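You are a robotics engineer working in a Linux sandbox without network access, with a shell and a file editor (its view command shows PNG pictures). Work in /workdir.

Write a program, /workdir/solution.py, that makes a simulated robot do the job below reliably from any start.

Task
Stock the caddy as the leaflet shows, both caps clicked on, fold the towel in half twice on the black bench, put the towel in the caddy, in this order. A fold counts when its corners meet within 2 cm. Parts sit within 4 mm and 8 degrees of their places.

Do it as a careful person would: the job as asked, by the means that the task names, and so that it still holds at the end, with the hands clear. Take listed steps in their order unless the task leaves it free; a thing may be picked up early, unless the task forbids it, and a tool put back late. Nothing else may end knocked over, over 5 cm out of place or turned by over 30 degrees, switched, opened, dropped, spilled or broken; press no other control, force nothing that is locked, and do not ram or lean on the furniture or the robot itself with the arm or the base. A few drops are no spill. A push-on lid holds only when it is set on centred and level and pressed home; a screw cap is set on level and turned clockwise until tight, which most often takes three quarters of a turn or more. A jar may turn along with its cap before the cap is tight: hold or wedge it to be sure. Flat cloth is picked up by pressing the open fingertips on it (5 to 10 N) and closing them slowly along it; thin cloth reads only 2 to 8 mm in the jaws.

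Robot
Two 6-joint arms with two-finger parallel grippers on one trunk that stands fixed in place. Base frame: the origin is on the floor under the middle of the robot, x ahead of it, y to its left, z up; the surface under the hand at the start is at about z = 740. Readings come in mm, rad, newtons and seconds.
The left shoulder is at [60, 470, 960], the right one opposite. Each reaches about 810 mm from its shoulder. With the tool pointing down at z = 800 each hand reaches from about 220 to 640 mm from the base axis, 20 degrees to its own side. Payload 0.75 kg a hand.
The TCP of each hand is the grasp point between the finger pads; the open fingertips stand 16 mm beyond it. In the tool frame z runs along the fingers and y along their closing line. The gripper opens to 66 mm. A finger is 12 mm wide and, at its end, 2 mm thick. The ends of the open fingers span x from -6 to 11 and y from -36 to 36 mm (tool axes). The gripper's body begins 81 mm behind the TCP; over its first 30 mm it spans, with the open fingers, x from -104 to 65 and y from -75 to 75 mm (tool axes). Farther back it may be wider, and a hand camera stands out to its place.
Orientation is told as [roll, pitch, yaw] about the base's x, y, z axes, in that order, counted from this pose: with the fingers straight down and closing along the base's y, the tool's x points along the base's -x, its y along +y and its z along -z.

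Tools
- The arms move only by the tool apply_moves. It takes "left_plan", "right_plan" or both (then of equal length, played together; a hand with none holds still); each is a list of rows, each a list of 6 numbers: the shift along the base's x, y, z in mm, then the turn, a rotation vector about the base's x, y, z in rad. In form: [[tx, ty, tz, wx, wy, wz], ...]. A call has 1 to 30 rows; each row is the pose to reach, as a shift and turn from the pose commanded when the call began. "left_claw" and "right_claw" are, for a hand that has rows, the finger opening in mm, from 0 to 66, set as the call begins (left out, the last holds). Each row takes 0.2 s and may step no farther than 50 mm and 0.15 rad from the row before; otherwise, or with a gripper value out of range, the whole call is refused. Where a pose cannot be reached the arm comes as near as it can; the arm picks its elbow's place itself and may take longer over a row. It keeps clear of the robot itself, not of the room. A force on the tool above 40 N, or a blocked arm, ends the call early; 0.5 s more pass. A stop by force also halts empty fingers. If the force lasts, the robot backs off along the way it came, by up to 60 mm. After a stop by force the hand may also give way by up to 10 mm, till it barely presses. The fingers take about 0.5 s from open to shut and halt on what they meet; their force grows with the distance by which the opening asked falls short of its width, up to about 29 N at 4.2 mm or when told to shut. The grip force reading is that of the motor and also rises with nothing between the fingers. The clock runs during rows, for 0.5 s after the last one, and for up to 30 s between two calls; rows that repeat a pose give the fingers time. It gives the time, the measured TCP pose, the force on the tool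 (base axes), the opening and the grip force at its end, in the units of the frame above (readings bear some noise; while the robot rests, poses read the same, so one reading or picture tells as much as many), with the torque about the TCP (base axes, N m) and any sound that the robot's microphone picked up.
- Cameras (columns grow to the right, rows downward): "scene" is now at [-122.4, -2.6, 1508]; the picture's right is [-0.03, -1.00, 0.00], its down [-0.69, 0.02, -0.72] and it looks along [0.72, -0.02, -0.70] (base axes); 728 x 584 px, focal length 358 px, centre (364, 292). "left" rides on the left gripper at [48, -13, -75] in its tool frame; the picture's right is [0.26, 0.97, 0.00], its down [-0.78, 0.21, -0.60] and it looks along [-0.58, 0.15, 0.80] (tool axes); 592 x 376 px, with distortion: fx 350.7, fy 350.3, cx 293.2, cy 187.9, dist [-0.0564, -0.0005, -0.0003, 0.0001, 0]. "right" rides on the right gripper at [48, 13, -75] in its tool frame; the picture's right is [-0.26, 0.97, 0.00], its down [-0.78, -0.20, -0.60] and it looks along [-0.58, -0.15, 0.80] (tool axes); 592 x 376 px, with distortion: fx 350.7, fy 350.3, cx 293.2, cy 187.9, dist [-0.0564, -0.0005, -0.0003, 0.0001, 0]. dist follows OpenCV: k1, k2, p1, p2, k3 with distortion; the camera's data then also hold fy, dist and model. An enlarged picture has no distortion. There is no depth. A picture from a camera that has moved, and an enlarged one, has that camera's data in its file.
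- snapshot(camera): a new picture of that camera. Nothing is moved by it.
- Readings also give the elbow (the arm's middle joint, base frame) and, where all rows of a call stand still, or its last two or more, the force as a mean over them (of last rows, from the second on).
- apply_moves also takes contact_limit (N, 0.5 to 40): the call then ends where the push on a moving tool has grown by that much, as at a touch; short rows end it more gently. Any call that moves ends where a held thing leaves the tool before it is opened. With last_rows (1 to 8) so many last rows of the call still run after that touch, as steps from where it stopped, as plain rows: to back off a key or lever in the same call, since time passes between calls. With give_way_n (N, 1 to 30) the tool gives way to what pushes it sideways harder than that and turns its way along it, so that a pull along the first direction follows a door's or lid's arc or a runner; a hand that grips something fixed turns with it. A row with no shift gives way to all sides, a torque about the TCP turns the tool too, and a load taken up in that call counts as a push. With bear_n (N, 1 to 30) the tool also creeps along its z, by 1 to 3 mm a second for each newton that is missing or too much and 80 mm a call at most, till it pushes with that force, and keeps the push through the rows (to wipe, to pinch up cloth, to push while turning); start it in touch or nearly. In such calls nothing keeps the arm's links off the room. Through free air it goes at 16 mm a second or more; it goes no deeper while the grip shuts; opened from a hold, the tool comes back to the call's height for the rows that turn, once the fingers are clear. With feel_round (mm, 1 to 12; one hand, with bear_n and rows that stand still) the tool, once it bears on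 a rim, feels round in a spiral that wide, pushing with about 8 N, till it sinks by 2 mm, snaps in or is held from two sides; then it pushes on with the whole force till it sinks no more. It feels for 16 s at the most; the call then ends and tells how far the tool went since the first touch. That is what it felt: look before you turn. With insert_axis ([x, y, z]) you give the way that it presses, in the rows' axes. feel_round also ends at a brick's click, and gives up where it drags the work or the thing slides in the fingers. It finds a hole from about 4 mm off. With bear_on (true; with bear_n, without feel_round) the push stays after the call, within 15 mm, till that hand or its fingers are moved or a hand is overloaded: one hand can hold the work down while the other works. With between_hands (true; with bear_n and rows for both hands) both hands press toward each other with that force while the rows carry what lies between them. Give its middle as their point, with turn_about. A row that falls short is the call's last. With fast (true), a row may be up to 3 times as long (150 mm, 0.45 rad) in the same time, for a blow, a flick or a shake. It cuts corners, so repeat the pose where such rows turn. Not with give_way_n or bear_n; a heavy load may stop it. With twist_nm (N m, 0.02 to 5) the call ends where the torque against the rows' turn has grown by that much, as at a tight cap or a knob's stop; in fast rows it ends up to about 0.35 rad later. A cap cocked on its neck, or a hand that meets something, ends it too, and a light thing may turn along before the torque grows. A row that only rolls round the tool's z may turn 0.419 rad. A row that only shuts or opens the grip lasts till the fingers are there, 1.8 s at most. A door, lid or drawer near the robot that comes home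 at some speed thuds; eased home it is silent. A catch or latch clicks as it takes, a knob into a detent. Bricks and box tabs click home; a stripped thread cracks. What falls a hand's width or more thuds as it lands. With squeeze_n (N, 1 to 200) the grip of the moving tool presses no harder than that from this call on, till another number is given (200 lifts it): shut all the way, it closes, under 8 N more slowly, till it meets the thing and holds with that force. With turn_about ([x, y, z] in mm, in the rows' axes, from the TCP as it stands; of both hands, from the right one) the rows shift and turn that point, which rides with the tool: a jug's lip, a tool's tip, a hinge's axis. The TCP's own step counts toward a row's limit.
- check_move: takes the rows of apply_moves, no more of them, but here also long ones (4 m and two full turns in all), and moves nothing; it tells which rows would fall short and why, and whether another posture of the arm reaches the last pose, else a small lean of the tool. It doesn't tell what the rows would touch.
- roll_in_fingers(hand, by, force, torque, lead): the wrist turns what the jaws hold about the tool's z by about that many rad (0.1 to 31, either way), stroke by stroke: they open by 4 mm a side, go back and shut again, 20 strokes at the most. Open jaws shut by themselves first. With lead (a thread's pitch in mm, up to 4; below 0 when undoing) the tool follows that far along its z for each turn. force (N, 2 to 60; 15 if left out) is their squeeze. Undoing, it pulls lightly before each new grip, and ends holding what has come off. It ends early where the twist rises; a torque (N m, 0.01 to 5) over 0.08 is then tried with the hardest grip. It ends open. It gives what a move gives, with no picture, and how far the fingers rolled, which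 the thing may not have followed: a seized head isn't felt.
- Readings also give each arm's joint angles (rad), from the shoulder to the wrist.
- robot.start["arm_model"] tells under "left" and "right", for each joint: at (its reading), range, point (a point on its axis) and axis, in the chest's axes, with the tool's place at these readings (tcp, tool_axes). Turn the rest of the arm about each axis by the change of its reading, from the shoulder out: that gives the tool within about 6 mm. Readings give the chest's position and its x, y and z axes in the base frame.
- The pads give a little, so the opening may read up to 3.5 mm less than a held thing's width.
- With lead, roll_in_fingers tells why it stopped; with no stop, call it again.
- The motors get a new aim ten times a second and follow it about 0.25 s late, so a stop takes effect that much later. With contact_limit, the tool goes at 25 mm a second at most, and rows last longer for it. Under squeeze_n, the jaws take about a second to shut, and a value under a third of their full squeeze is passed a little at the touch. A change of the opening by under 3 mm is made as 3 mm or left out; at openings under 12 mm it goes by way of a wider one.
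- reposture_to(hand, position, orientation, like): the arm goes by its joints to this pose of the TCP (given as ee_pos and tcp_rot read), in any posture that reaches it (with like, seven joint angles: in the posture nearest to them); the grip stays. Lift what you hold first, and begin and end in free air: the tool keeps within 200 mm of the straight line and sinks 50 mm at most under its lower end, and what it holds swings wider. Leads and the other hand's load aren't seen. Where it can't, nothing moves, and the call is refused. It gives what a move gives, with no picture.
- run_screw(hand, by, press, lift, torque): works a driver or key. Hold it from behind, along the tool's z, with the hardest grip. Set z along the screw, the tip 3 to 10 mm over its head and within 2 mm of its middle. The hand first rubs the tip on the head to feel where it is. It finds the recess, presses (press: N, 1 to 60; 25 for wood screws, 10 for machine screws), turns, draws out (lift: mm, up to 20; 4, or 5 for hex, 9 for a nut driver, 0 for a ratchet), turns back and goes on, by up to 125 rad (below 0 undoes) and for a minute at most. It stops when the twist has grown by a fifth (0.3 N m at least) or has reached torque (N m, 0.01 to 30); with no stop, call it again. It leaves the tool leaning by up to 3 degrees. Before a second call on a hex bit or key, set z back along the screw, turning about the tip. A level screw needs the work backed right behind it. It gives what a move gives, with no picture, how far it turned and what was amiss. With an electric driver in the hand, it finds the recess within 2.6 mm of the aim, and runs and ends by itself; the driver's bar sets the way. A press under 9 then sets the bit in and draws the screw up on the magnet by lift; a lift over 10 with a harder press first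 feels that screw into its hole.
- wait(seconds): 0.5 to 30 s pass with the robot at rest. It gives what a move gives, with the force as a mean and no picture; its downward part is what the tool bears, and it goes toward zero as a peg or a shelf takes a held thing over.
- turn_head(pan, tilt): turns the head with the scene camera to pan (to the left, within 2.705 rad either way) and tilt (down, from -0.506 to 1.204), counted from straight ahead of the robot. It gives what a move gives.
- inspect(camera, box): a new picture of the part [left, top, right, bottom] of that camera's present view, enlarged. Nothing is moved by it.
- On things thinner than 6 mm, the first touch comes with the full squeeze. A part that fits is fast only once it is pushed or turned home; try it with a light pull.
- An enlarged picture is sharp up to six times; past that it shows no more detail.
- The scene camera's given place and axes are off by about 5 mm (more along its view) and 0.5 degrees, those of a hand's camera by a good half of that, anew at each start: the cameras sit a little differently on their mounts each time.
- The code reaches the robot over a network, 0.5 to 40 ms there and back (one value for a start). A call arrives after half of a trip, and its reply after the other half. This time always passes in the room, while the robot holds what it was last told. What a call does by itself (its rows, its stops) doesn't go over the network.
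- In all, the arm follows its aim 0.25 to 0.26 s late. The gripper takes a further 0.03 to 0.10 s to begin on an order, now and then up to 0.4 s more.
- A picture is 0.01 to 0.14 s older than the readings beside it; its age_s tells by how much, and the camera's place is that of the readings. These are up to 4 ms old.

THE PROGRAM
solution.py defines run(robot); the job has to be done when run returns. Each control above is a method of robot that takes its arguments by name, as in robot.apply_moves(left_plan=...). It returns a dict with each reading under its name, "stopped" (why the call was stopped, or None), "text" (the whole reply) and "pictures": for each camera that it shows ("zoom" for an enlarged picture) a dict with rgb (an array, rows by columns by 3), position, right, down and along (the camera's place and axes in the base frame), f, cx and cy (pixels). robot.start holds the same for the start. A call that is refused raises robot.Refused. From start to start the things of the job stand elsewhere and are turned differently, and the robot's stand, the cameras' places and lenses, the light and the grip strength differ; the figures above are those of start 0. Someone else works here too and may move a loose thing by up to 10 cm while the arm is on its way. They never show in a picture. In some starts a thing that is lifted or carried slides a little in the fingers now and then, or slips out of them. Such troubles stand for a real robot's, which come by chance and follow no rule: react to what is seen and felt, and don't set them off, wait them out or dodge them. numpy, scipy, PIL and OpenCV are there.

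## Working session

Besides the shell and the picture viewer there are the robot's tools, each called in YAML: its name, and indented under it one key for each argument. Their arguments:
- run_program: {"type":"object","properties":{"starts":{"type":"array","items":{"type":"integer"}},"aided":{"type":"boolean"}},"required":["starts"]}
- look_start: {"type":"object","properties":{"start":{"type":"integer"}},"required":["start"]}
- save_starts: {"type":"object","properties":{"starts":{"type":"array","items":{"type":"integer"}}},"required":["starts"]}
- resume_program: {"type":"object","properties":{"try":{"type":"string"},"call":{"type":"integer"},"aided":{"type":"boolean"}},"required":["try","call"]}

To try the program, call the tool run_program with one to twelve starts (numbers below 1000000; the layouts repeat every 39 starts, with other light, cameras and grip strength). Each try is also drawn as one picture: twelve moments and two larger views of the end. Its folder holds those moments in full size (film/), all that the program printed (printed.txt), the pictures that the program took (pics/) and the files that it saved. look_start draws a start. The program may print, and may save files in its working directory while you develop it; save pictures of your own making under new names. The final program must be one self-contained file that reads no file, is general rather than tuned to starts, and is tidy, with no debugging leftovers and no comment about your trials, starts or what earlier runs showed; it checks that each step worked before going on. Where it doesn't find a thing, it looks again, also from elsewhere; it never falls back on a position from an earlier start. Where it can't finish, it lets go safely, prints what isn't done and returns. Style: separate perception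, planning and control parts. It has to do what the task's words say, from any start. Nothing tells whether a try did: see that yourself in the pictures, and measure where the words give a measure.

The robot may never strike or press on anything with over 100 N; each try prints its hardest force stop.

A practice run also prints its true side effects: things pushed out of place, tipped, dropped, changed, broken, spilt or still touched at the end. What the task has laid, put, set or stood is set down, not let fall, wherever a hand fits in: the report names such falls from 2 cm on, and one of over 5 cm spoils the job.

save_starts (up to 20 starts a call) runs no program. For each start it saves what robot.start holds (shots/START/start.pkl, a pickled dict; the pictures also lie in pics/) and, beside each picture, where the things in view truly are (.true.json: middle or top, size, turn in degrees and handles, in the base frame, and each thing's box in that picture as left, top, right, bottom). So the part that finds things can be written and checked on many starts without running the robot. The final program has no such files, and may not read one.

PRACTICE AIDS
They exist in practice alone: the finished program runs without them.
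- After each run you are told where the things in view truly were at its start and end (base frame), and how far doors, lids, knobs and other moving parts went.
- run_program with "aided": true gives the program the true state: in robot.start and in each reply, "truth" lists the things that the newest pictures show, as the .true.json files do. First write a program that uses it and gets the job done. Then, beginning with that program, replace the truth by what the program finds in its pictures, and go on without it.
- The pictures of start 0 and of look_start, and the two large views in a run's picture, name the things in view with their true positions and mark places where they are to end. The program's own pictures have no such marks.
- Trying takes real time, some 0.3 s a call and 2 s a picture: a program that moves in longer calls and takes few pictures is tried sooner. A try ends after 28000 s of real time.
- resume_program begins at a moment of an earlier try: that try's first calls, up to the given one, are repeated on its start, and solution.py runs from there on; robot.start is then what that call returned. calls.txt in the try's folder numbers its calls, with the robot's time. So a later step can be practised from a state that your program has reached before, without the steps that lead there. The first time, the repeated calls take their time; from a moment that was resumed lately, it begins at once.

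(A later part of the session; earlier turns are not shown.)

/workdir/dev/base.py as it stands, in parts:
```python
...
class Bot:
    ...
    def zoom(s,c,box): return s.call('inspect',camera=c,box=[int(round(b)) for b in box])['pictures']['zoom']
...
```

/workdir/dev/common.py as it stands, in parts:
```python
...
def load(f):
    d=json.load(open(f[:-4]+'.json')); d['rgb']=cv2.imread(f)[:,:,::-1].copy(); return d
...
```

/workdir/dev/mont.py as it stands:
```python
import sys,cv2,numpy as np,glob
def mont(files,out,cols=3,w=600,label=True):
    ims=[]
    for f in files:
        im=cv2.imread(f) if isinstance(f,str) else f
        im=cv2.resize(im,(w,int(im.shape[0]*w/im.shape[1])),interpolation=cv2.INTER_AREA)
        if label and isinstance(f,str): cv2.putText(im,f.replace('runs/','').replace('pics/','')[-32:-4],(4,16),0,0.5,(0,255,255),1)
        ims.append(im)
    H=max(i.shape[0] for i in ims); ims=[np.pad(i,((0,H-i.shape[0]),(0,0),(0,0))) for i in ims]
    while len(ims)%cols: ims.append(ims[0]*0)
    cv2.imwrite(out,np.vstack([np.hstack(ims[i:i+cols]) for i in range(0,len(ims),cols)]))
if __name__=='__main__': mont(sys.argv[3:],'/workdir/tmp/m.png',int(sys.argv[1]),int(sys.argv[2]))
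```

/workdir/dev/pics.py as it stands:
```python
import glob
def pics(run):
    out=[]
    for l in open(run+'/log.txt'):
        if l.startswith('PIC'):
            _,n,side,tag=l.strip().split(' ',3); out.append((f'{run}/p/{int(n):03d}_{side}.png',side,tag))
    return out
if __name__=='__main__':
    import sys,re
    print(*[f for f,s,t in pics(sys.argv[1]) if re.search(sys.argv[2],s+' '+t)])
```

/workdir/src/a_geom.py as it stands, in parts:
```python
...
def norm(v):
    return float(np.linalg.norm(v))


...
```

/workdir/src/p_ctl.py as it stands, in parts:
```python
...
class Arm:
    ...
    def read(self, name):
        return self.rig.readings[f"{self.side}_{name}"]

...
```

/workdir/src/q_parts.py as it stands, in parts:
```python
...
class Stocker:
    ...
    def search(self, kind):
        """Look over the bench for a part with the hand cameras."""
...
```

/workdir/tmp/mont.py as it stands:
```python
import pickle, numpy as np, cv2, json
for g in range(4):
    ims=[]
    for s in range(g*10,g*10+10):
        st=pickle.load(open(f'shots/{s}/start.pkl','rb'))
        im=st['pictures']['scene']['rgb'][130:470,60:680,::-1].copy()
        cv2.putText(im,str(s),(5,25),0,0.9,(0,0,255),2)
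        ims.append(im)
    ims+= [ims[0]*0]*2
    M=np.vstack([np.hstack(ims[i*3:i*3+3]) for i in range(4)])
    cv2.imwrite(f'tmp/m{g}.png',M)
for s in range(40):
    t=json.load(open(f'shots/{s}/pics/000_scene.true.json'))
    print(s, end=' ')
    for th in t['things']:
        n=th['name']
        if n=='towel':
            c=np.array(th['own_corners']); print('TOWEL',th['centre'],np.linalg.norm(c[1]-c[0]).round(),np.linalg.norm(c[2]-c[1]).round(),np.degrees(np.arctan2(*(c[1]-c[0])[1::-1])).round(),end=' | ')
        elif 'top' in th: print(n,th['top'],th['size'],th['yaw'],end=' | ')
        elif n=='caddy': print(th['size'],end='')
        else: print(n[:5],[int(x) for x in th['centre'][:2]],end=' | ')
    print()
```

```bash
cd /workdir && awk '/^grasp right brush/{f=1} f{print} /^seated/{exit}' runs/068_start1004/log.txt | cut -c1-230; cat runs/067_start1001/printed.txt | head -3; ls runs/067_start1001/pics/*.png | sed 's/.*\///' | tr '\n' ' ' | cut -c1-1800
```

```text
grasp right brush [447.6, -50.6, 746.0] yaw 0.82 lean 0.4 shift 0.0
 # 43 63.2 apply R [435.5, -65.4, 845.7] F [-5.9, -6.6, 2.0] op 47.0 {'right_claw': 47} 
below brush [442.4, -48.1, 749.1] d [-4.22, 3.73, 0.85] q 1.0 1.0 59 tilt 3.2 ERR [-0.55, 1.89, 4.11] 0
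 # 45 64.5 apply R [435.7, -58.4, 831.2] F [-4.8, -8.2, 1.4] op 47.0  
settled 0 [0.41]
below brush [443.7, -49.0, 748.9] d [0.45, 0.99, -0.22] q 0.98 0.99 66 tilt 3.2 ERR [0.65, 1.03, 3.89] 0
 # 47 65.8 apply R [444.1, -50.4, 802.7] F [-5.4, -7.0, 1.9] op 47.0  
settled 0 [0.52]
 # 48 66.5 apply R [445.2, -49.8, 803.4] F [-0.2, -0.4, 0.2] op 47.0  
sight brush [444.1, -51.1, 748.3] d [-0.22, -0.23, -0.55] q 0.97 0.98 67 tilt 3.1 ERR [1.11, -1.08, 3.33] 0
miss [-0.12, -2.86, -1.27]
 # 50 68.0 apply R [445.3, -49.5, 803.6] F [-0.6, -0.9, 1.1] op 30.2 {'right_claw': 0.0, 'squeeze_n': 200} 
carry at 56.7
 # 51 71.2 apply R [591.6, -303.2, 850.9] F [-9.4, -2.1, 0.2] op 30.2  
held brush [23.8, 1.4, 50.0] d [-0.45, 1.3, 0.15] dax [0.64, -1.61, -0.24] q 0.94 0.86 49 true [589.0, -300.0, 793.0] 2
track [512.8, -375.2, 740.0] yaw -0.3 tilt 0.1 q 0.84 0.89 537 true [510.0, -375.0, 744.0] -90.0
 # 54 73.2 apply R [676.1, -303.9, 842.1] F [-14.2, -2.3, 0.6] op 30.2  
 # 55 73.9 apply R [677.9, -304.9, 835.4] F [1.3, 1.3, 2.1] op 30.2  
 # 56 74.6 apply R [674.5, -305.9, 829.5] F [-11.0, -2.9, 0.8] op 30.2  
 # 57 75.4 apply R [677.7, -305.9, 834.9] F [5.5, 1.2, -4.0] op 30.2  
 # 58 76.1 apply R [678.1, -305.9, 837.4] F [1.1, -0.3, -4.7] op 30.2  
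settled 3 [3.05]
held brush [23.9, 1.3, 50.1] d [0.14, -0.09, 0.12] dax [-0.02, -0.19, 0.02] q 1.0 0.88 49 true [674.0, -301.0, 778.0] 1
above [513.7, -370.8, 741.6] yaw 0.2 tilt 0.0 q 0.56 0.62 81 d [2.14, 7.27, -1.22] true [510.0, -375.0, 744.0] -90.0
line up miss [-0.2, -9.0, 28.5] tilt 0.28
true miss [1.6, 2.0, 26.0] 1
 # 60 77.2 apply R [677.5, -297.4, 832.1] F [-10.7, -4.1, -0.2] op 30.2  
 # 61 77.9 apply R [679.2, -296.3, 834.6] F [-14.1, -4.9, 0.6] op 30.2  
 # 62 78.8 apply R [676.4, -295.6, 829.3] F [13.9, 4.9, -0.2] op 30.2  
 # 63 79.5 apply R [677.8, -295.8, 834.0] F [0.3, 0.5, -5.0] op 30.2  
settled 3 [1.22]
held brush [23.8, 1.1, 49.8] d [-0.09, -0.18, -0.24] dax [0.1, 0.1, -0.05] q 0.98 0.92 50 true [673.0, -292.0, 775.0] 1
above [518.0, -371.7, 740.5] yaw 0.7 tilt 0.2 q 0.44 0.62 72 d [4.4, 0.38, -1.5] true [510.0, -375.0, 744.0] -90.0
track [512.7, -375.2, 740.0] yaw -0.3 tilt 0.1 q 0.96 0.99 537 true [510.0, -375.0, 744.0] -90.0
line up miss [0.5, 7.9, 24.1] tilt 0.23
true miss [0.6, 11.0, 23.0] 1
 # 66 80.7 apply R [677.0, -305.0, 834.2] F [15.3, 4.3, -4.3] op 30.2  
 # 67 81.5 apply R [676.8, -305.7, 835.3] F [-7.1, -2.1, -1.0] op 30.2  
 # 68 82.2 apply R [677.8, -304.1, 836.3] F [-11.1, -3.9, 1.5] op 30.2  
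 # 69 82.9 apply R [676.8, -305.4, 832.1] F [-7.6, -2.5, 2.2] op 30.2  
settled 3 [3.15]
held brush [24.0, 1.3, 50.2] d [0.13, 0.18, 0.4] dax [-0.24, 0.02, 0.1] q 0.94 0.91 49 true [672.0, -301.0, 773.0] 1
above [514.8, -381.6, 741.5] yaw 0.2 tilt 0.1 q 0.67 0.64 63 d [3.3, -3.78, -1.51] true [510.0, -375.0, 744.0] -90.0
line up miss [-3.5, 2.2, 23.3] tilt 0.8
true miss [-0.4, 2.0, 21.0] 1
 # 71 83.8 apply R [678.5, -306.1, 831.5] F [6.4, 2.1, -1.0] op 30.2  
 # 72 84.5 apply R [678.6, -307.8, 830.9] F [6.5, 3.1, -4.0] op 30.2  
 # 73 85.3 apply R [680.4, -308.9, 834.7] F [2.9, 2.1, -5.3] op 30.2  
 # 74 86.0 apply R [680.0, -309.9, 835.6] F [-8.4, -2.5, -1.9] op 30.2  
settled 3 [2.63]
held brush [23.6, 1.4, 50.3] d [-0.31, 0.11, 0.05] dax [-0.07, -0.27, 0.04] q 0.94 0.87 50 true [676.0, -305.0, 776.0] 1
above [511.8, -381.6, 744.8] yaw -0.3 tilt 0.0 q 0.91 0.71 55 d [-3.11, -1.25, 3.53] true [510.0, -375.0, 744.0] -90.0
line up miss [3.2, -0.6, 23.4] tilt 0.06
true miss [3.6, -2.0, 24.0] 1
 # 76 87.1 apply R [675.2, -309.9, 819.3] F [0.6, 0.9, 1.8] op 30.2  
lower 21.0 lag [-1.54, -0.7, -1.92]
 # 77 87.8 apply R [676.2, -309.0, 812.3] F [-4.6, -1.1, 1.7] op 30.2  
lower 13.0 lag [-0.54, 0.2, -0.92]
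 # 78 88.5 apply R [677.1, -308.9, 811.8] F [-14.3, -3.4, 2.1] op 30.2  
lower 11.0 lag [0.36, 0.3, 0.58]
 # 79 89.5 apply R [678.7, -308.8, 811.3] F [3.7, 0.8, 1.8] op 47.3 {'right_claw': 47.0} 
let go brush [674.6, -310.3, 756.2] d [-0.34, -0.11, -0.1] q 0.97 0.89 69 tilt 1.4 ERR [1.61, -7.27, 4.17] 0
 # 81 90.7 apply R [670.7, -309.9, 840.5] F [14.5, 2.8, -3.4] op 47.3  
true miss [0.6, 0.0, 0.0] 0
 # 82 94.0 apply R [340.3, -479.2, 1029.9] F [6.5, 0.7, 2.0] op 47.3  
scene caddy [512.8, -375.1, 740.0] yaw -0.3 tilt 0.1 q 0.96 0.99 537 true [510.0, -375.0, 744.0] -90.0
survey blue tape [500.0, 340.2, 740.0] 0.8 bag roll [713.5, 202.4, 740.0] 0.49 brush [656.3, -297.0, 770.0] 0.9 red tape [400.8, 315.9, 740.0] 0.8 cap [454.2, 457.4, 740.0] 0.86 cap [416.4, 244.5, 740.0] 0.78
seated bru [1.8, -0.98, -0.61] 0.2 0.95 0.89
Setback: the bag roll is not where it was
While freeing the right hand: a move was cut short (stopped in row 4 (right hand): the held thing left the tool; the commanded pose is now the measured one)
Setback: the bag roll is not to be seen
000_left.png 000_right.png 000_scene.png 001_scene.png 007_zoom.png 008_zoom.png 011_left.png 015_right.png 017_zoom.png 018_zoom.png 021_right.png 023_zoom.png 027_left.png 029_left.png 032_left.png 036_left.png 041_left.png 045_zoom.png 046_zoom.png 047_zoom.png 048_zoom.png 051_right.png 053_right.png 057_right.png 061_right.png 065_right.png 069_right.png 070_zoom.png 075_right.png 081_right.png 084_right.png 090_right.png 094_zoom.png 095_zoom.png 096_zoom.png 097_zoom.png 098_zoom.png 099_zoom.png 102_left.png 105_left.png 108_left.png 112_left.png 118_left.png 122_zoom.png 123_zoom.png 124_zoom.png 125_zoom.png 128_right.png 130_right.png 133_right.png 137_right.png 141_right.png 142_zoom.png 148_right.png 153_right.png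 159_right.png 162_right.png 167_right.png 171_zoom.png 172_zoom.png 173_zoom.png 174_zoom.png 175_zoom.png 176_zoom.png 179_left.png 181_left.png 185_left.png 189_left.png 194_left.png 198_zoom.png 199_zoom.png 200_zoom.png 201_zoom.png 203_right.png 208_right.png 211_right.png 214_right.png 217_right.png 221_right.png 222_zoom.png 228_right.png 231_right.png 237_right.png 240_zoom.png 241_zoom.png 242_zoom.png 243_zoom.png 244_zoom.png 245_zoom.png 247_left.png 250_left.png 253_left.png 256_left.png 259_left.png 266_left.png 269_zoom.png 270_zoom.png 271_zoom.png 272_zoom.png 275_right.png 277_right.png 281_right.png 285_zoom.png 286_zoom.png 289_left.png 291_left.png 293_left.png 295_left.png 297_left.png 301_right.png 303_right.png 305_right.png 307_right.png 309_right.png 312_zoom.png 313_zoom.png 314_zoom.png 316_left.png 318_left.png 320_left.png 322_left.png 324_left.png 328_right.png 330_right.png 332_right.png 334_right.png 336_right.png 339_zoom.png 340_zoom.png 341_zoom.png 343_left.png 345_left.png 347_left.png 349_left.png 351_left.pn
```

```bash
cd /workdir && cat > dev/lu.py <<'E'
import glob,re,sys,numpy as np
def vecs(l): return [np.array(eval(m)) for m in re.findall(r'\[[^\[\]]*\]',l)]
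rows=[]
for f in sorted(glob.glob('runs/0[3-9]*/log.txt')):
    if int(f[5:8])<int(sys.argv[1]): continue
    L=open(f).read().split('\n'); kind=None; n=0; lean=0
    for i,l in enumerate(L):
        if l.startswith('grasp right'): kind=l.split('[')[0][12:].strip(); n=0; lean=float(re.search(r'lean (\S+)',l)[1])
        if l.startswith('above'):
            m=re.search(r' q (\S+) (\S+) (\S+) d',l)
            if not m: continue
            j=i+1
            while j<len(L) and not L[j].startswith('line up'): j+=1
            if j+1>=len(L) or not L[j+1].startswith('true miss'): continue
            share,con,seen=map(float,m.groups()); d=vecs(l)[1]; est=vecs(L[j])[0]; tr=vecs(L[j+1])[0]
            if share<=0.53: est=est-d
            if kind=='cap': k='cap%d'%(vecs(L[i-1])[-1][2]>835 if vecs(L[i-1]) else 9)
            else: k=kind
            rows.append((k,n,lean,share,con,seen,*(est-tr)[:2],*(est+d-tr)[:2],f[5:-8])); n+=1
import collections
for k in sorted({r[0] for r in rows}):
  for lo,hi in((0,70),(70,100),(100,150),(150,220),(220,999)):
    R=np.array([r[1:-1] for r in rows if r[0]==k and lo<=r[5]<hi])
    if len(R)<3: continue
    ok=R[R[:,2]>0.53]; F=R[R[:,0]==0]
    s=f'{k:9s} seen {lo:3d}-{hi:3d} n {len(R):3d} lean {R[:,1].mean():.2f} ok {len(ok):3d}'
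    if len(ok): s+=f' fit err mean {ok[:,5:7].mean(0).round(1)} sd {ok[:,5:7].std(0).round(1)} max {np.linalg.norm(ok[:,5:7],axis=1).max():.1f}'
    if len(F): s+=f' | prior n {len(F)} mean {F[:,7:9].mean(0).round(1)} sd {F[:,7:9].std(0).round(1)} max {np.linalg.norm(F[:,7:9],axis=1).max():.1f}'
    print(s)
print()
for r in rows:
    if r[0]=='brush' and r[3]>0.53 and np.hypot(*r[6:8])>4: print(np.round(r[1:-1],2),r[-1])
E
python3 dev/lu.py 36
```

```text
bag roll  seen   0- 70 n   5 lean 0.34 ok   3 fit err mean [-1.8  1.6] sd [0.5 0.5] max 2.7 | prior n 3 mean [ 0.2 -1.3] sd [1.3 1.3] max 2.7
bag roll  seen  70-100 n   8 lean 0.14 ok   5 fit err mean [-2.2  1. ] sd [1. 1.] max 3.9 | prior n 3 mean [-0.2  0.1] sd [0.6 1. ] max 1.7
bag roll  seen 100-150 n  27 lean 0.08 ok  27 fit err mean [-1.8  0.3] sd [0.9 0.5] max 4.6 | prior n 15 mean [-1.5  0.6] sd [0.7 1.5] max 4.2
bag roll  seen 150-220 n  74 lean 0.03 ok  73 fit err mean [-1.9  0.9] sd [1.  0.9] max 4.8 | prior n 34 mean [-0.  -0.8] sd [ 3.9 10. ] max 61.6
bag roll  seen 220-999 n   8 lean 0.00 ok   8 fit err mean [-1.4  1.8] sd [0.6 1. ] max 3.1 | prior n 4 mean [-1.3  0.2] sd [1.3 0.4] max 3.5
blue tape seen 100-150 n  26 lean 0.06 ok  26 fit err mean [-0.7 -0.3] sd [1.1 0.8] max 2.8 | prior n 13 mean [-2.4  1.5] sd [1.3 1.2] max 6.4
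blue tape seen 150-220 n 100 lean 0.06 ok 100 fit err mean [-0.8  0.6] sd [0.7 0.7] max 2.9 | prior n 48 mean [-2.   0.9] sd [0.7 1.2] max 5.2
brush     seen   0- 70 n   6 lean 0.40 ok   6 fit err mean [-1.   1.1] sd [1.  0.4] max 3.1 | prior n 1 mean [ 0.4 -1. ] sd [0. 0.] max 1.1
brush     seen  70-100 n  19 lean 0.23 ok  17 fit err mean [ 0.  -0.3] sd [1.1 2.7] max 11.1 | prior n 9 mean [-1.2 -0.1] sd [1.3 1.5] max 3.7
brush     seen 100-150 n 112 lean 0.05 ok 112 fit err mean [0.9 0.3] sd [0.8 0.5] max 3.1 | prior n 52 mean [-0.9  1. ] sd [1.1 1.1] max 5.3
cap0      seen   0- 70 n  54 lean 0.20 ok  49 fit err mean [ 0.3 -4.7] sd [1.2 4.7] max 13.9 | prior n 13 mean [-1.1  1.2] sd [1.7 2.3] max 7.1
cap0      seen 150-220 n  76 lean 0.08 ok  75 fit err mean [0.3 0.1] sd [0.7 0.8] max 2.5 | prior n 35 mean [-0.5  0.8] sd [0.9 1.6] max 5.4
cap0      seen 220-999 n  16 lean 0.01 ok  16 fit err mean [-0.1  0. ] sd [0.6 0.7] max 2.0 | prior n 10 mean [-1.1  0.7] sd [1.4 0.6] max 3.2
cap1      seen   0- 70 n  11 lean 0.05 ok   8 fit err mean [-0.6  0.8] sd [2.9 1.2] max 6.0 | prior n 3 mean [-0.1  0.4] sd [2.5 0.5] max 3.5
cap1      seen  70-100 n  23 lean 0.06 ok  21 fit err mean [-0.7  0.4] sd [0.9 0.9] max 4.2 | prior n 7 mean [-1.3  0.6] sd [1.  1.2] max 2.9
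cap1      seen 100-150 n  41 lean 0.07 ok  34 fit err mean [-1.3  0.2] sd [2.7 1.2] max 9.1 | prior n 7 mean [1.6 3.6] sd [2.8 9.2] max 26.8
cap1      seen 150-220 n 164 lean 0.03 ok 160 fit err mean [-0.8 -0. ] sd [2.5 1.2] max 12.7 | prior n 53 mean [-0.1  0.8] sd [1.7 1.1] max 4.1
cap1      seen 220-999 n   4 lean 0.03 ok   3 fit err mean [ 0.8 -1.1] sd [0.4 2.3] max 2.9
red tape  seen 100-150 n  39 lean 0.04 ok  39 fit err mean [-1.  -0.3] sd [0.6 1.1] max 3.1 | prior n 20 mean [-2.3  1.4] sd [1.1 1.2] max 5.9
red tape  seen 150-220 n  98 lean 0.06 ok  98 fit err mean [-0.8  0. ] sd [0.7 1.1] max 3.2 | prior n 42 mean [-2.2  1. ] sd [0.5 1.2] max 4.4

[  0.     0.4    0.56   0.62  81.    -1.8  -11.     0.34  -3.73] 068_start1004
```

```bash
cd /workdir && cat >> dev/lu.py <<'E'
print()
for r in rows:
    if r[0]!='brush' and r[3]>0.53 and np.hypot(*r[6:8])>4.2: print(r[0],' '.join('%.2f'%x if i in(1,2,3) else '%.0f'%x for i,x in enumerate(r[1:-1])),r[-1])
E
python3 dev/lu.py 36 | tail -n +23; for r in $(ls -d runs/0[3-6]* | sed 's/_.*//' | uniq); do n=$(cat ${r}_*/log.txt 2>/dev/null | grep -c "^above"); [ $n -gt 0 ] && echo -n "$r:$n "; done
```

```text
cap0 0 0.32 0.82 0.73 39 0 -8 -1 0 037_start6
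cap0 1 0.32 0.74 0.70 34 1 -8 1 -8 037_start6
cap0 3 0.32 0.76 0.72 37 -0 -8 0 -1 037_start6
cap0 5 0.32 0.78 0.69 37 -1 -8 -1 -0 037_start6
cap0 6 0.32 0.77 0.73 39 0 -9 -1 0 037_start6
cap0 7 0.32 0.78 0.66 32 1 -7 1 -9 037_start6
cap0 9 0.32 0.92 0.69 36 0 -5 1 0 037_start6
cap0 1 0.20 0.78 0.61 41 1 -11 1 -2 037_start6
cap0 2 0.20 0.60 0.52 35 1 -11 0 -8 037_start6
cap0 3 0.20 0.80 0.66 44 2 -12 1 -2 037_start6
cap0 4 0.20 0.76 0.53 34 1 -13 2 -12 037_start6
cap0 6 0.20 0.68 0.61 38 6 -13 5 -17 037_start6
cap0 8 0.20 0.82 0.69 38 -1 -10 0 -3 037_start6
cap0 0 0.16 0.74 0.67 43 -0 -12 -2 -3 037_start6
cap0 2 0.16 0.80 0.70 40 0 -8 -0 -1 037_start6
cap0 3 0.16 0.79 0.62 38 0 -13 -0 -8 037_start6
cap0 5 0.16 0.76 0.46 29 2 -4 1 -3 037_start6
cap0 0 0.32 0.81 0.71 37 -0 -4 -2 -0 037_start6
cap0 1 0.32 0.83 0.73 36 -1 -9 -0 -4 037_start6
cap0 2 0.32 0.75 0.69 36 -0 -10 -1 -9 037_start6
cap0 4 0.32 0.84 0.74 37 0 -9 -0 -4 037_start6
cap0 6 0.32 0.85 0.76 40 1 -10 0 -2 037_start6
cap0 7 0.32 0.87 0.71 38 1 -7 -1 1 037_start6
bag roll 0 0.00 0.71 0.88 173 -5 1 1 -0 038_start26
bag roll 2 0.00 0.78 0.81 157 -5 1 -5 1 038_start26
bag roll 3 0.00 0.78 0.79 153 -5 1 -5 1 038_start26
cap1 2 0.00 0.66 0.98 208 5 -5 6 -4 038_start26
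cap1 4 0.00 0.66 0.87 180 6 -2 13 -12 038_start26
cap1 5 0.00 0.66 0.92 178 7 0 9 -3 038_start26
bag roll 1 0.00 0.88 0.84 145 -5 -0 -3 -0 038_start32
cap1 3 0.28 0.82 0.70 99 -4 -1 -3 -1 038_start6
cap1 4 0.28 0.79 0.61 68 -5 -1 -4 -2 038_start6
cap1 5 0.28 0.75 0.94 154 -9 1 -7 2 038_start6
cap1 6 0.28 0.71 0.64 176 -10 -1 -20 -1 038_start6
cap1 3 0.12 0.78 0.94 144 -9 0 -9 -1 038_start6
cap1 7 0.12 0.60 0.98 144 9 -1 10 -7 038_start6
cap1 8 0.12 0.69 1.00 159 9 -1 9 -2 038_start6
cap1 9 0.12 0.71 0.98 150 13 -2 12 -3 038_start6
cap1 4 0.00 0.79 0.67 58 6 -0 3 6 045_start23
runs/030:129 runs/037:170 runs/038:242 runs/044:146 runs/045:153 runs/062:165 runs/068:39 
```

```bash
cd /workdir/runs/067_start1001/pics; python3 /workdir/dev/mont.py 4 400 $PWD/{245_zoom,253_left,256_left,259_left,266_left,272_zoom,275_right,277_right,281_right,285_zoom,286_zoom,289_left}.png; sed -n 205,250p ../calls.txt | tr '\n' ';'
```

```text
205 200.2 s apply_moves;206 201.1 s apply_moves;207 202.0 s apply_moves;208 202.9 s apply_moves;209 203.0 s snapshot;210 204.2 s apply_moves;211 207.1 s apply_moves;212 207.1 s inspect;213 207.3 s inspect;214 208.1 s inspect;215 208.2 s inspect;216 208.3 s inspect;217 209.3 s inspect;218 212.9 s apply_moves;219 213.0 s snapshot;220 214.0 s apply_moves;221 214.1 s snapshot;222 215.5 s apply_moves;223 216.3 s apply_moves;224 216.3 s snapshot;225 217.1 s apply_moves;226 217.8 s apply_moves;227 217.8 s snapshot;228 219.3 s apply_moves;229 222.5 s apply_moves;230 222.5 s snapshot;231 223.3 s apply_moves;232 224.0 s apply_moves;233 224.7 s apply_moves;234 225.4 s apply_moves;235 226.4 s apply_moves;236 226.4 s snapshot;237 227.8 s apply_moves;238 231.9 s apply_moves;239 231.9 s inspect;240 232.0 s inspect;241 232.2 s inspect;242 233.1 s inspect;243 238.1 s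 apply_moves;244 238.1 s snapshot;245 239.6 s apply_moves;246 239.6 s snapshot;247 241.7 s apply_moves;248 242.4 s apply_moves;249 243.3 s apply_moves;250 243.4 s snapshot;
```

View /workdir/tmp/m.png

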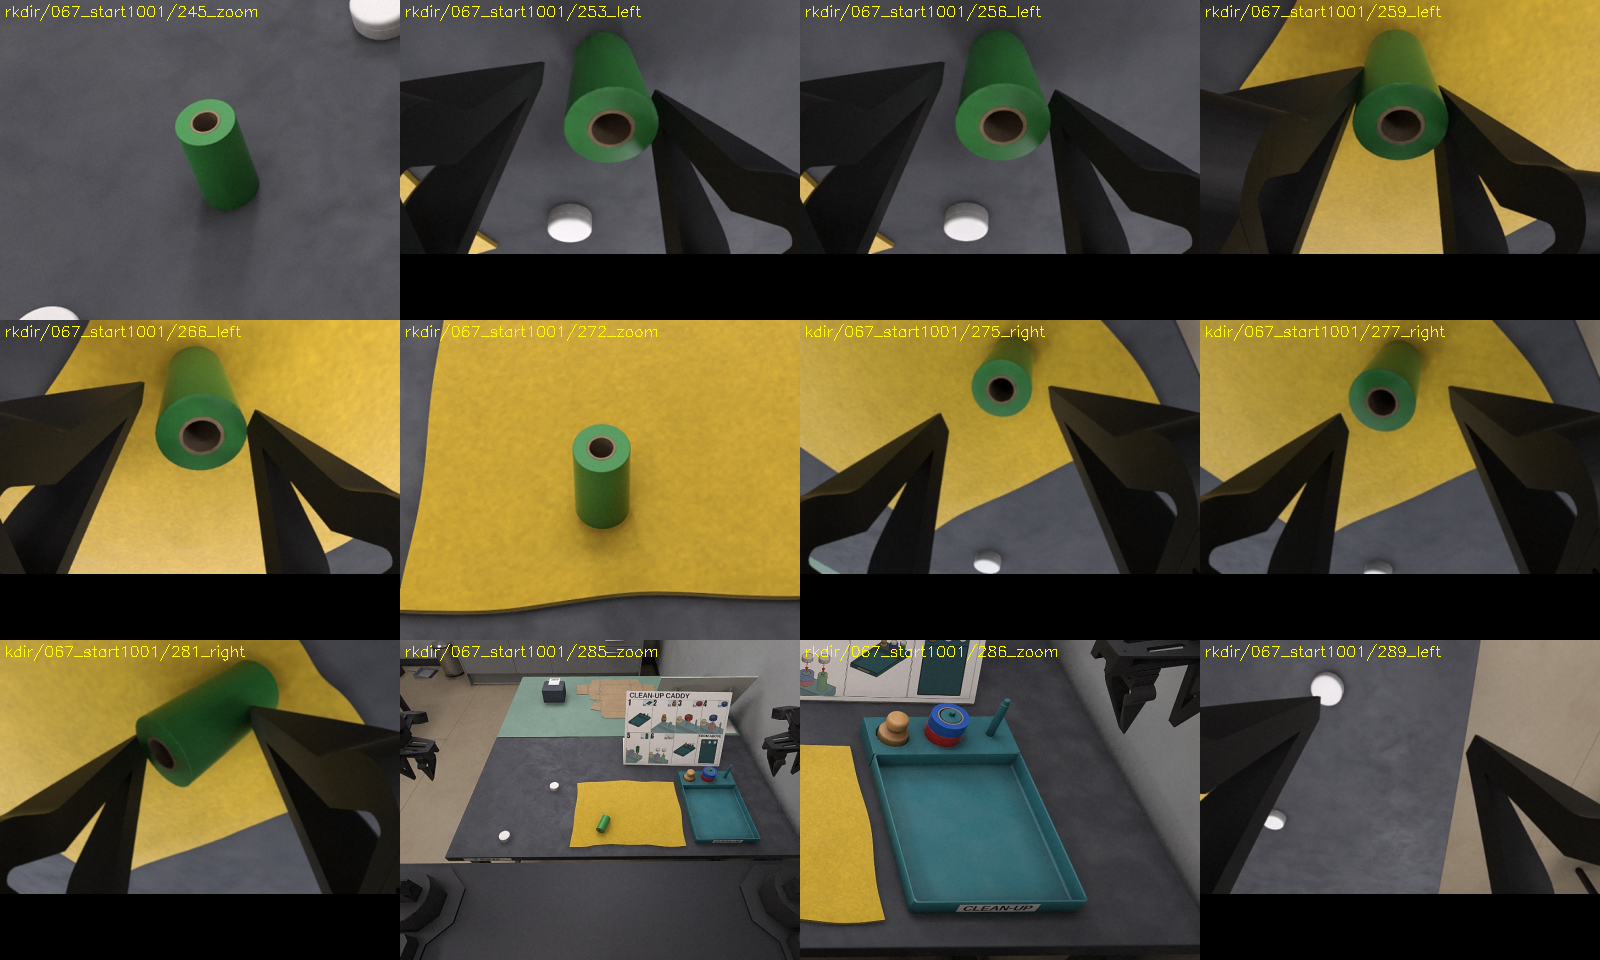

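```bash
cd /workdir && cat dev/common.py | head -60; cat runs/067_start1001/pics/277_right.json; grep -h "^below bag\|^sight bag" runs/068_start1001/log.txt runs/068_start1004/log.txt | cut -c1-200
```

```text
import sys,json,glob,re,pickle,time
sys.path.insert(0,'/workdir/dev')
from mont import mont
from pics import pics
import numpy as np,cv2
np.set_printoptions(precision=2,suppress=True,linewidth=200)
def src(*names):
    g={}
    for n in names: exec(compile(open(f'/workdir/src/{n}.py').read(),n,'exec'),g)
    g.setdefault('dev_log',lambda *a:None)
    return g
def load(f):
    d=json.load(open(f[:-4]+'.json')); d['rgb']=cv2.imread(f)[:,:,::-1].copy(); return d
def dots(v,P,im=None,col=(0,255,255),sc=2,px=False):
    if im is None: im=cv2.resize(np.clip(v.rgb[:,:,::-1]*1.3,0,255).astype(np.uint8),None,fx=sc,fy=sc,interpolation=cv2.INTER_CUBIC)
    for u in (P if px else v.project(P)):
        if abs(u).max()<3000: cv2.circle(im,(int((u[0]*sc-.5)*16),int((u[1]*sc-.5)*16)),24,col,-1,cv2.LINE_AA,4)
    return im
def toolpose(g,d,s=None):
    s=s or d['camera']; rd=d['readings']; return g['Pose'](rd[s+'_ee_pos'],g['Rotation'].from_euler('xyz',rd[s+'_tcp_rot']).as_matrix()@g['TOOL_DOWN']),rd[s+'_opening']
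_cal={}
def hview(g,f):
    run=f.split('/p/')[0]; d=load(f); s=d['camera']; st=int(run.split('start')[1].split('_')[0])
    if (run,s) not in _cal:
        try: S=pickle.load(open(f'/workdir/shots/{st}/start.pkl','rb')); bal=g['grey_balance'](S['pictures'][s])
        except Exception: bal=g['grey_balance'](d)
        m=None
        if s!='scene':
            for f2,side,tag in pics(run):
                if side==s and m is None: d2=load(f2); m=g['find_mount'](g['View'](d2),*toolpose(g,d2))
        _cal[run,s]=bal,m
    bal,m=_cal[run,s]; v=g['View'](d,bal)
    if s!='scene':
        T,op=toolpose(g,d); fix=T@m.inverse()@T.inverse(); v.eye,v.axes=fix(v.eye),fix.axes@v.axes; g['hide_fingers'](v,T,op); v.tool=T
    v.d=d; v.file=f
    return v
{"position": [293.9, -22.6, 907.1], "right": [-0.7136, 0.7005, 0.0013], "down": [0.5635, 0.5729, 0.5951], "along": [0.4162, 0.4254, -0.8037], "f": 350.7, "cx": 293.2, "cy": 187.9, "fy": 350.3, "dist": [-0.0564, -0.0005, -0.0003, 0.0001, 0], "model": "radial", "age_s": 0.109}below bag roll [419.2, 264.2, 742.2] d [-0.43, -3.92, 0.11] q 0.99 1.0 96 tilt 2.0 ERR [-2.8, -4.81, 2.22] 0
below bag roll [418.4, 265.5, 741.8] d [-1.31, 0.21, -0.41] q 1.0 1.0 96 tilt 1.9 ERR [-3.65, -3.55, 1.81] 0
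sight bag roll [420.0, 266.4, 741.8] d [1.21, -0.08, -0.04] q 1.0 0.99 89 tilt 1.9 ERR [-2.02, -2.62, 1.77] 0
below bag roll [323.4, 20.7, 749.9] d [-7.56, 9.8, 0.34] q 0.97 0.76 96 tilt 7.8 ERR [-14.59, 13.74, 4.87] 0
below bag roll [323.8, 18.7, 748.4] d [-2.47, 1.23, -1.5] q 0.99 0.82 96 tilt 7.8 ERR [-14.2, 11.7, 3.37] 0
sight bag roll [326.3, 15.2, 748.8] d [-0.39, -0.24, 0.39] q 0.92 0.66 84 tilt 7.4 ERR [-10.71, 7.23, 3.76] 0
sight bag roll [326.8, 15.1, 749.3] d [-2.13, 2.97, 0.81] q 0.94 0.73 88 tilt 7.3 ERR [-10.15, 7.09, 4.3] 0
below bag roll [705.2, 199.8, 744.0] d [-0.27, -0.36, 3.93] q 1.0 1.0 80 tilt 6.4 ERR [-0.76, -5.25, 3.96] 0
below bag roll [705.6, 200.0, 743.9] d [2.89, 2.68, -0.08] q 1.0 1.0 81 tilt 6.4 ERR [-0.45, -5.02, 3.88] 0
sight bag roll [705.6, 200.3, 743.4] d [2.52, 2.84, -0.46] q 0.9 1.0 82 tilt 6.6 ERR [-0.44, -4.68, 3.42] 0
sight bag roll [703.9, 200.4, 742.4] d [0.89, 2.75, -0.78] q 0.92 0.98 78 tilt 6.3 ERR [-2.06, -4.6, 2.43] 0
below bag roll [438.0, -73.5, 749.2] d [-4.46, 4.57, 0.88] q 1.0 0.93 82 tilt 3.2 ERR [-1.01, 2.48, 4.18] 0
below bag roll [437.7, -74.9, 748.9] d [-0.89, 0.33, -0.28] q 0.95 0.9 84 tilt 3.2 ERR [-1.32, 1.13, 3.89] 0
sight bag roll [439.4, -77.6, 748.2] d [1.0, -1.09, -0.67] q 0.9 0.74 81 tilt 3.0 ERR [0.44, -1.6, 3.23] 0
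sight bag roll [439.3, -77.8, 748.6] d [-1.15, 1.18, 0.37] q 0.99 0.86 91 tilt 3.0 ERR [0.26, -1.81, 3.55] 0
```

```bash
cd /workdir && python3 - <<'E'
import glob,re,json,pickle
import numpy as np
S=pickle.load(open('shots/0/start.pkl','rb')); print(S['arm_model']['right']['range'], S['arm_model']['right']['axis'])
for f in sorted(glob.glob('runs/0[3-9]*/log.txt')):
    L=open(f).read().split('\n'); kind=None
    for i,l in enumerate(L):
        if l.startswith('grasp'): kind=l.split('[')[0][6:].strip(); t0=i
        if 'left the tool' in l and l.startswith(' #'):
            m=re.match(r' # (\d+) (\S+) apply (.) (\[.*?\])',l); n=int(m[1])
            nxt=[g for g in sorted(glob.glob(f[:-7]+'p/*.json')) if int(g.split('/')[-1][:3])>n and 'zoom' in g][:1]
            T=json.load(open(nxt[0])).get('truth') if nxt else []
            key=kind.split()[1] if kind else ''
            ts=[(t['centre'],t['tilt']) for t in T or [] if key in t['name'] and 'centre' in t]
            print(f[5:-8],kind,n,m[4],ts)
E
```

```text
[[-3.05433, 3.05433], [-1.81514, 1.22173], [0.0, 0.0], [0.03491, 3.10669], [-3.05433, 3.05433], [-1.8326, 2.19911], [-3.05433, 3.05433]] [[0.0, 0.0, 1.0], [-0.6689, 0.7433, 0.0], [0.0, 0.0, 0.0], [-0.6689, 0.7433, 0.0], [0.7326, 0.6593, -0.1692], [-0.6688, 0.7434, 0.0009], [-0.0171, -0.0141, -0.9998]]
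030_start18 left red tape 82 [467.2, 152.3, 793.0] [([519.0, 200.0, 752.0], 5)]
030_start32 right red tape 116 [342.9, -126.2, 812.3] [([317.0, -37.0, 755.0], 0)]Traceback (most recent call last):
  File "<stdin>", line 13, in <module>
KeyError: 'tilt'
```

```bash
cd /workdir && cat > dev/slips.py <<'E'
import glob,re,json,sys
for f in sorted(glob.glob('runs/0[3-9]*/log.txt')):
    if int(f[5:8])<int(sys.argv[1]): continue
    L=open(f).read().split('\n'); kind=None
    for i,l in enumerate(L):
        if l.startswith('grasp'): kind=l.split('[')[0][6:].strip(); t0=i
        if 'left the tool' in l and l.startswith(' #'):
            m=re.match(r' # (\d+) (\S+) apply (.) (\[.*?\])',l); n=int(m[1])
            nxt=[g for g in sorted(glob.glob(f[:-7]+'p/*.json')) if int(g.split('/')[-1][:3])>n and 'zoom' in g][:1]
            T=json.load(open(nxt[0])).get('truth') if nxt else []
            key=kind.split()[1] if kind else ''
            ts=[(t['centre'],t.get('tilt')) for t in T or [] if key in t['name'] and 'centre' in t and 'tilt' in t]
            print(f[5:-8],kind,n,m[4],ts)
E
python3 dev/slips.py 30; ls runs | sed 's/_.*//' | uniq -c | tr '\n' ' '; python3 -c "
import json,glob
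f=sorted(glob.glob('/workdir/runs/068_start1001/p/*zoom.json'))[3]; print([t for t in json.load(open(f))['truth'] if 'brush' in t['name'] or 'bag' in t['name']])"
```

```text
030_start18 left red tape 82 [467.2, 152.3, 793.0] [([519.0, 200.0, 752.0], 5)]
030_start32 right red tape 116 [342.9, -126.2, 812.3] [([317.0, -37.0, 755.0], 0)]
032_start62 None 17 [451.5, 219.8, 794.9] [([291.0, 258.0, 768.0], 0), ([744.0, 230.0, 749.0], 0), ([458.0, 208.0, 749.0], 0), ([439.0, 422.0, 770.0], 0), ([629.0, 247.0, 748.0], 0), ([477.0, 497.0, 748.0], 0), ([448.0, -375.0, 790.0], 0)]
033_start62 None 6 [448.5, 243.8, 812.6] [([291.0, 258.0, 768.0], 0), ([744.0, 230.0, 749.0], 0), ([399.0, 492.0, 749.0], 0), ([436.0, 423.0, 770.0], 0), ([629.0, 247.0, 748.0], 0), ([470.0, 495.0, 748.0], 0), ([448.0, -375.0, 790.0], 0)]
034_start257 None 11 [451.2, 243.9, 812.0] [([332.0, 503.0, 768.0], 0), ([744.0, 230.0, 749.0], 0), ([522.0, 500.0, 749.0], 0), ([440.0, 423.0, 770.0], 0), ([629.0, 247.0, 748.0], 0), ([462.0, 498.0, 748.0], 0), ([448.0, -375.0, 790.0], 0)]
036_start62 None 16 [512.8, 354.4, 837.4] [([526.0, 497.0, 768.0], 0), ([744.0, 230.0, 749.0], 0), ([399.0, 500.0, 749.0], 0), ([440.0, 438.0, 770.0], 0), ([629.0, 247.0, 748.0], 0), ([327.0, 568.0, 759.0], 90), ([448.0, -375.0, 790.0], 0)]
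037_start12 right blue tape 170 [509.6, -221.6, 813.8] [([490.0, -154.0, 755.0], 0)]
038_start12 right blue tape 196 [501.2, -218.5, 809.2] [([483.0, -149.0, 755.0], 0)]
038_start6 right cap 312 [631.4, -457.8, 848.4] [([521.0, 365.0, 748.0], 0), ([702.0, -444.0, 748.0], 0)]
043_start101 None 12 [432.7, 139.8, 777.0] [([291.0, 258.0, 768.0], 0), ([744.0, 230.0, 749.0], 0), ([450.0, 245.0, 749.0], 0), ([440.0, 438.0, 770.0], 0), ([629.0, 247.0, 748.0], 0), ([562.0, 209.0, 748.0], 0), ([448.0, -375.0, 790.0], 0), ([750.0, -371.0, 873.0], 0)]
043_start23 None 13 [435.7, 142.5, 776.9] [([291.0, 258.0, 768.0], 0), ([744.0, 230.0, 749.0], 0), ([450.0, 245.0, 749.0], 0), ([440.0, 438.0, 770.0], 0), ([629.0, 247.0, 748.0], 0), ([562.0, 209.0, 748.0], 0), ([448.0, -375.0, 790.0], 0), ([750.0, -371.0, 873.0], 0)]
043_start23 None 36 [497.4, 126.1, 772.7] [([291.0, 258.0, 768.0], 0), ([450.0, 245.0, 749.0], 0), ([440.0, 438.0, 770.0], 0), ([629.0, 247.0, 748.0], 0), ([448.0, -375.0, 790.0], 0), ([750.0, -371.0, 873.0], 0)]
044_start28 right brush 48 [469.5, -160.3, 839.5] [([437.0, -109.0, 773.0], 0)]
044_start28 right blue tape 193 [436.2, -121.3, 812.0] [([405.0, -58.0, 755.0], 0)]
045_start15 left blue tape 150 [406.7, 136.9, 786.2] [([418.0, 206.0, 749.0], 0)]
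049_start15 None 11 [418.6, 334.7, 837.2] [([697.0, 350.0, 768.0], 0), ([594.0, 323.0, 749.0], 0), ([520.0, 512.0, 749.0], 0), ([349.0, 510.0, 770.0], 0), ([457.0, 511.0, 748.0], 0), ([680.0, 186.0, 748.0], 0), ([498.0, -375.0, 790.0], 0)]
049_start62 None 11 [448.1, 245.1, 815.9] [([350.0, 517.0, 768.0], 0), ([744.0, 230.0, 749.0], 0), ([641.0, 536.0, 749.0], 0), ([519.0, 518.0, 770.0], 0), ([629.0, 247.0, 748.0], 0), ([461.0, 513.0, 748.0], 0), ([448.0, -375.0, 790.0], 0)]
049_start62 None 33 [644.9, 514.3, 772.4] [([350.0, 517.0, 768.0], 0), ([744.0, 230.0, 749.0], 0), ([641.0, 536.0, 749.0], 0), ([519.0, 518.0, 770.0], 0), ([629.0, 247.0, 748.0], 0), ([461.0, 513.0, 748.0], 0), ([448.0, -375.0, 790.0], 0)]
062_start537 left brush 35 [292.8, 285.7, 829.5] [([290.0, 346.0, 768.0], 0)]
062_start563 right cap 346 [605.5, -378.8, 862.5] [([563.0, -377.0, 752.0], 0), ([624.0, -449.0, 840.0], 0)]
063_start40 None 12 [402.7, 515.2, 804.5] [([244.0, 275.0, 768.0], 0), ([422.0, 517.0, 749.0], 0), ([466.0, 511.0, 761.0], 27), ([344.0, 517.0, 770.0], 0), ([614.0, 235.0, 748.0], 0), ([620.0, 350.0, 748.0], 0), ([398.0, -375.0, 790.0], 0), ([713.0, -358.0, 873.0], 0)]
066_start9 None 7 [375.7, 329.8, 839.8] [([609.0, 299.0, 768.0], 0), ([354.0, 438.0, 749.0], 0), ([461.0, 516.0, 749.0], 0), ([280.0, 439.0, 770.0], 0), ([248.0, 339.0, 748.0], 0), ([406.0, 512.0, 748.0], 0), ([398.0, -375.0, 790.0], 0)]
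      1 002       1 004       6 005       2 006       1 007       1 008       3 009       6 010       6 011      12 012       4 013       6 014       6 015       6 016       6 017       6 018       4 019       1 020      10 021       8 022       8 023       8 024       1 025      12 026       2 027       1 028       1 029      12 030      12 031      12 032      12 033      12 034      12 035      12 036      12 037      12 038       1 039       1 040       1 041       1 042      12 043      12 044      12 045       1 046       1 047       1 048      12 049       1 054       1 055       1 056       1 057       1 058       1 059       1 060       1 061      12 062      12 063      12 064       6 065       6 066      12 067       2 068 [{'name': 'round brush', 'centre': [318.0, 218.0, 768.0], 'size': [44.0, 44.0, 56.0], 'yaw': 52.0, 'tilt': 0, 'foot_top_z': [740.0, 796.0]}, {'name': 'waste bag roll', 'centre': [422.0, 269.0, 770.0], 'size': [31.0, 31.0, 60.0], 'yaw': -80.0, 'tilt': 0, 'foot_top_z': [740.0, 800.0]}]
```

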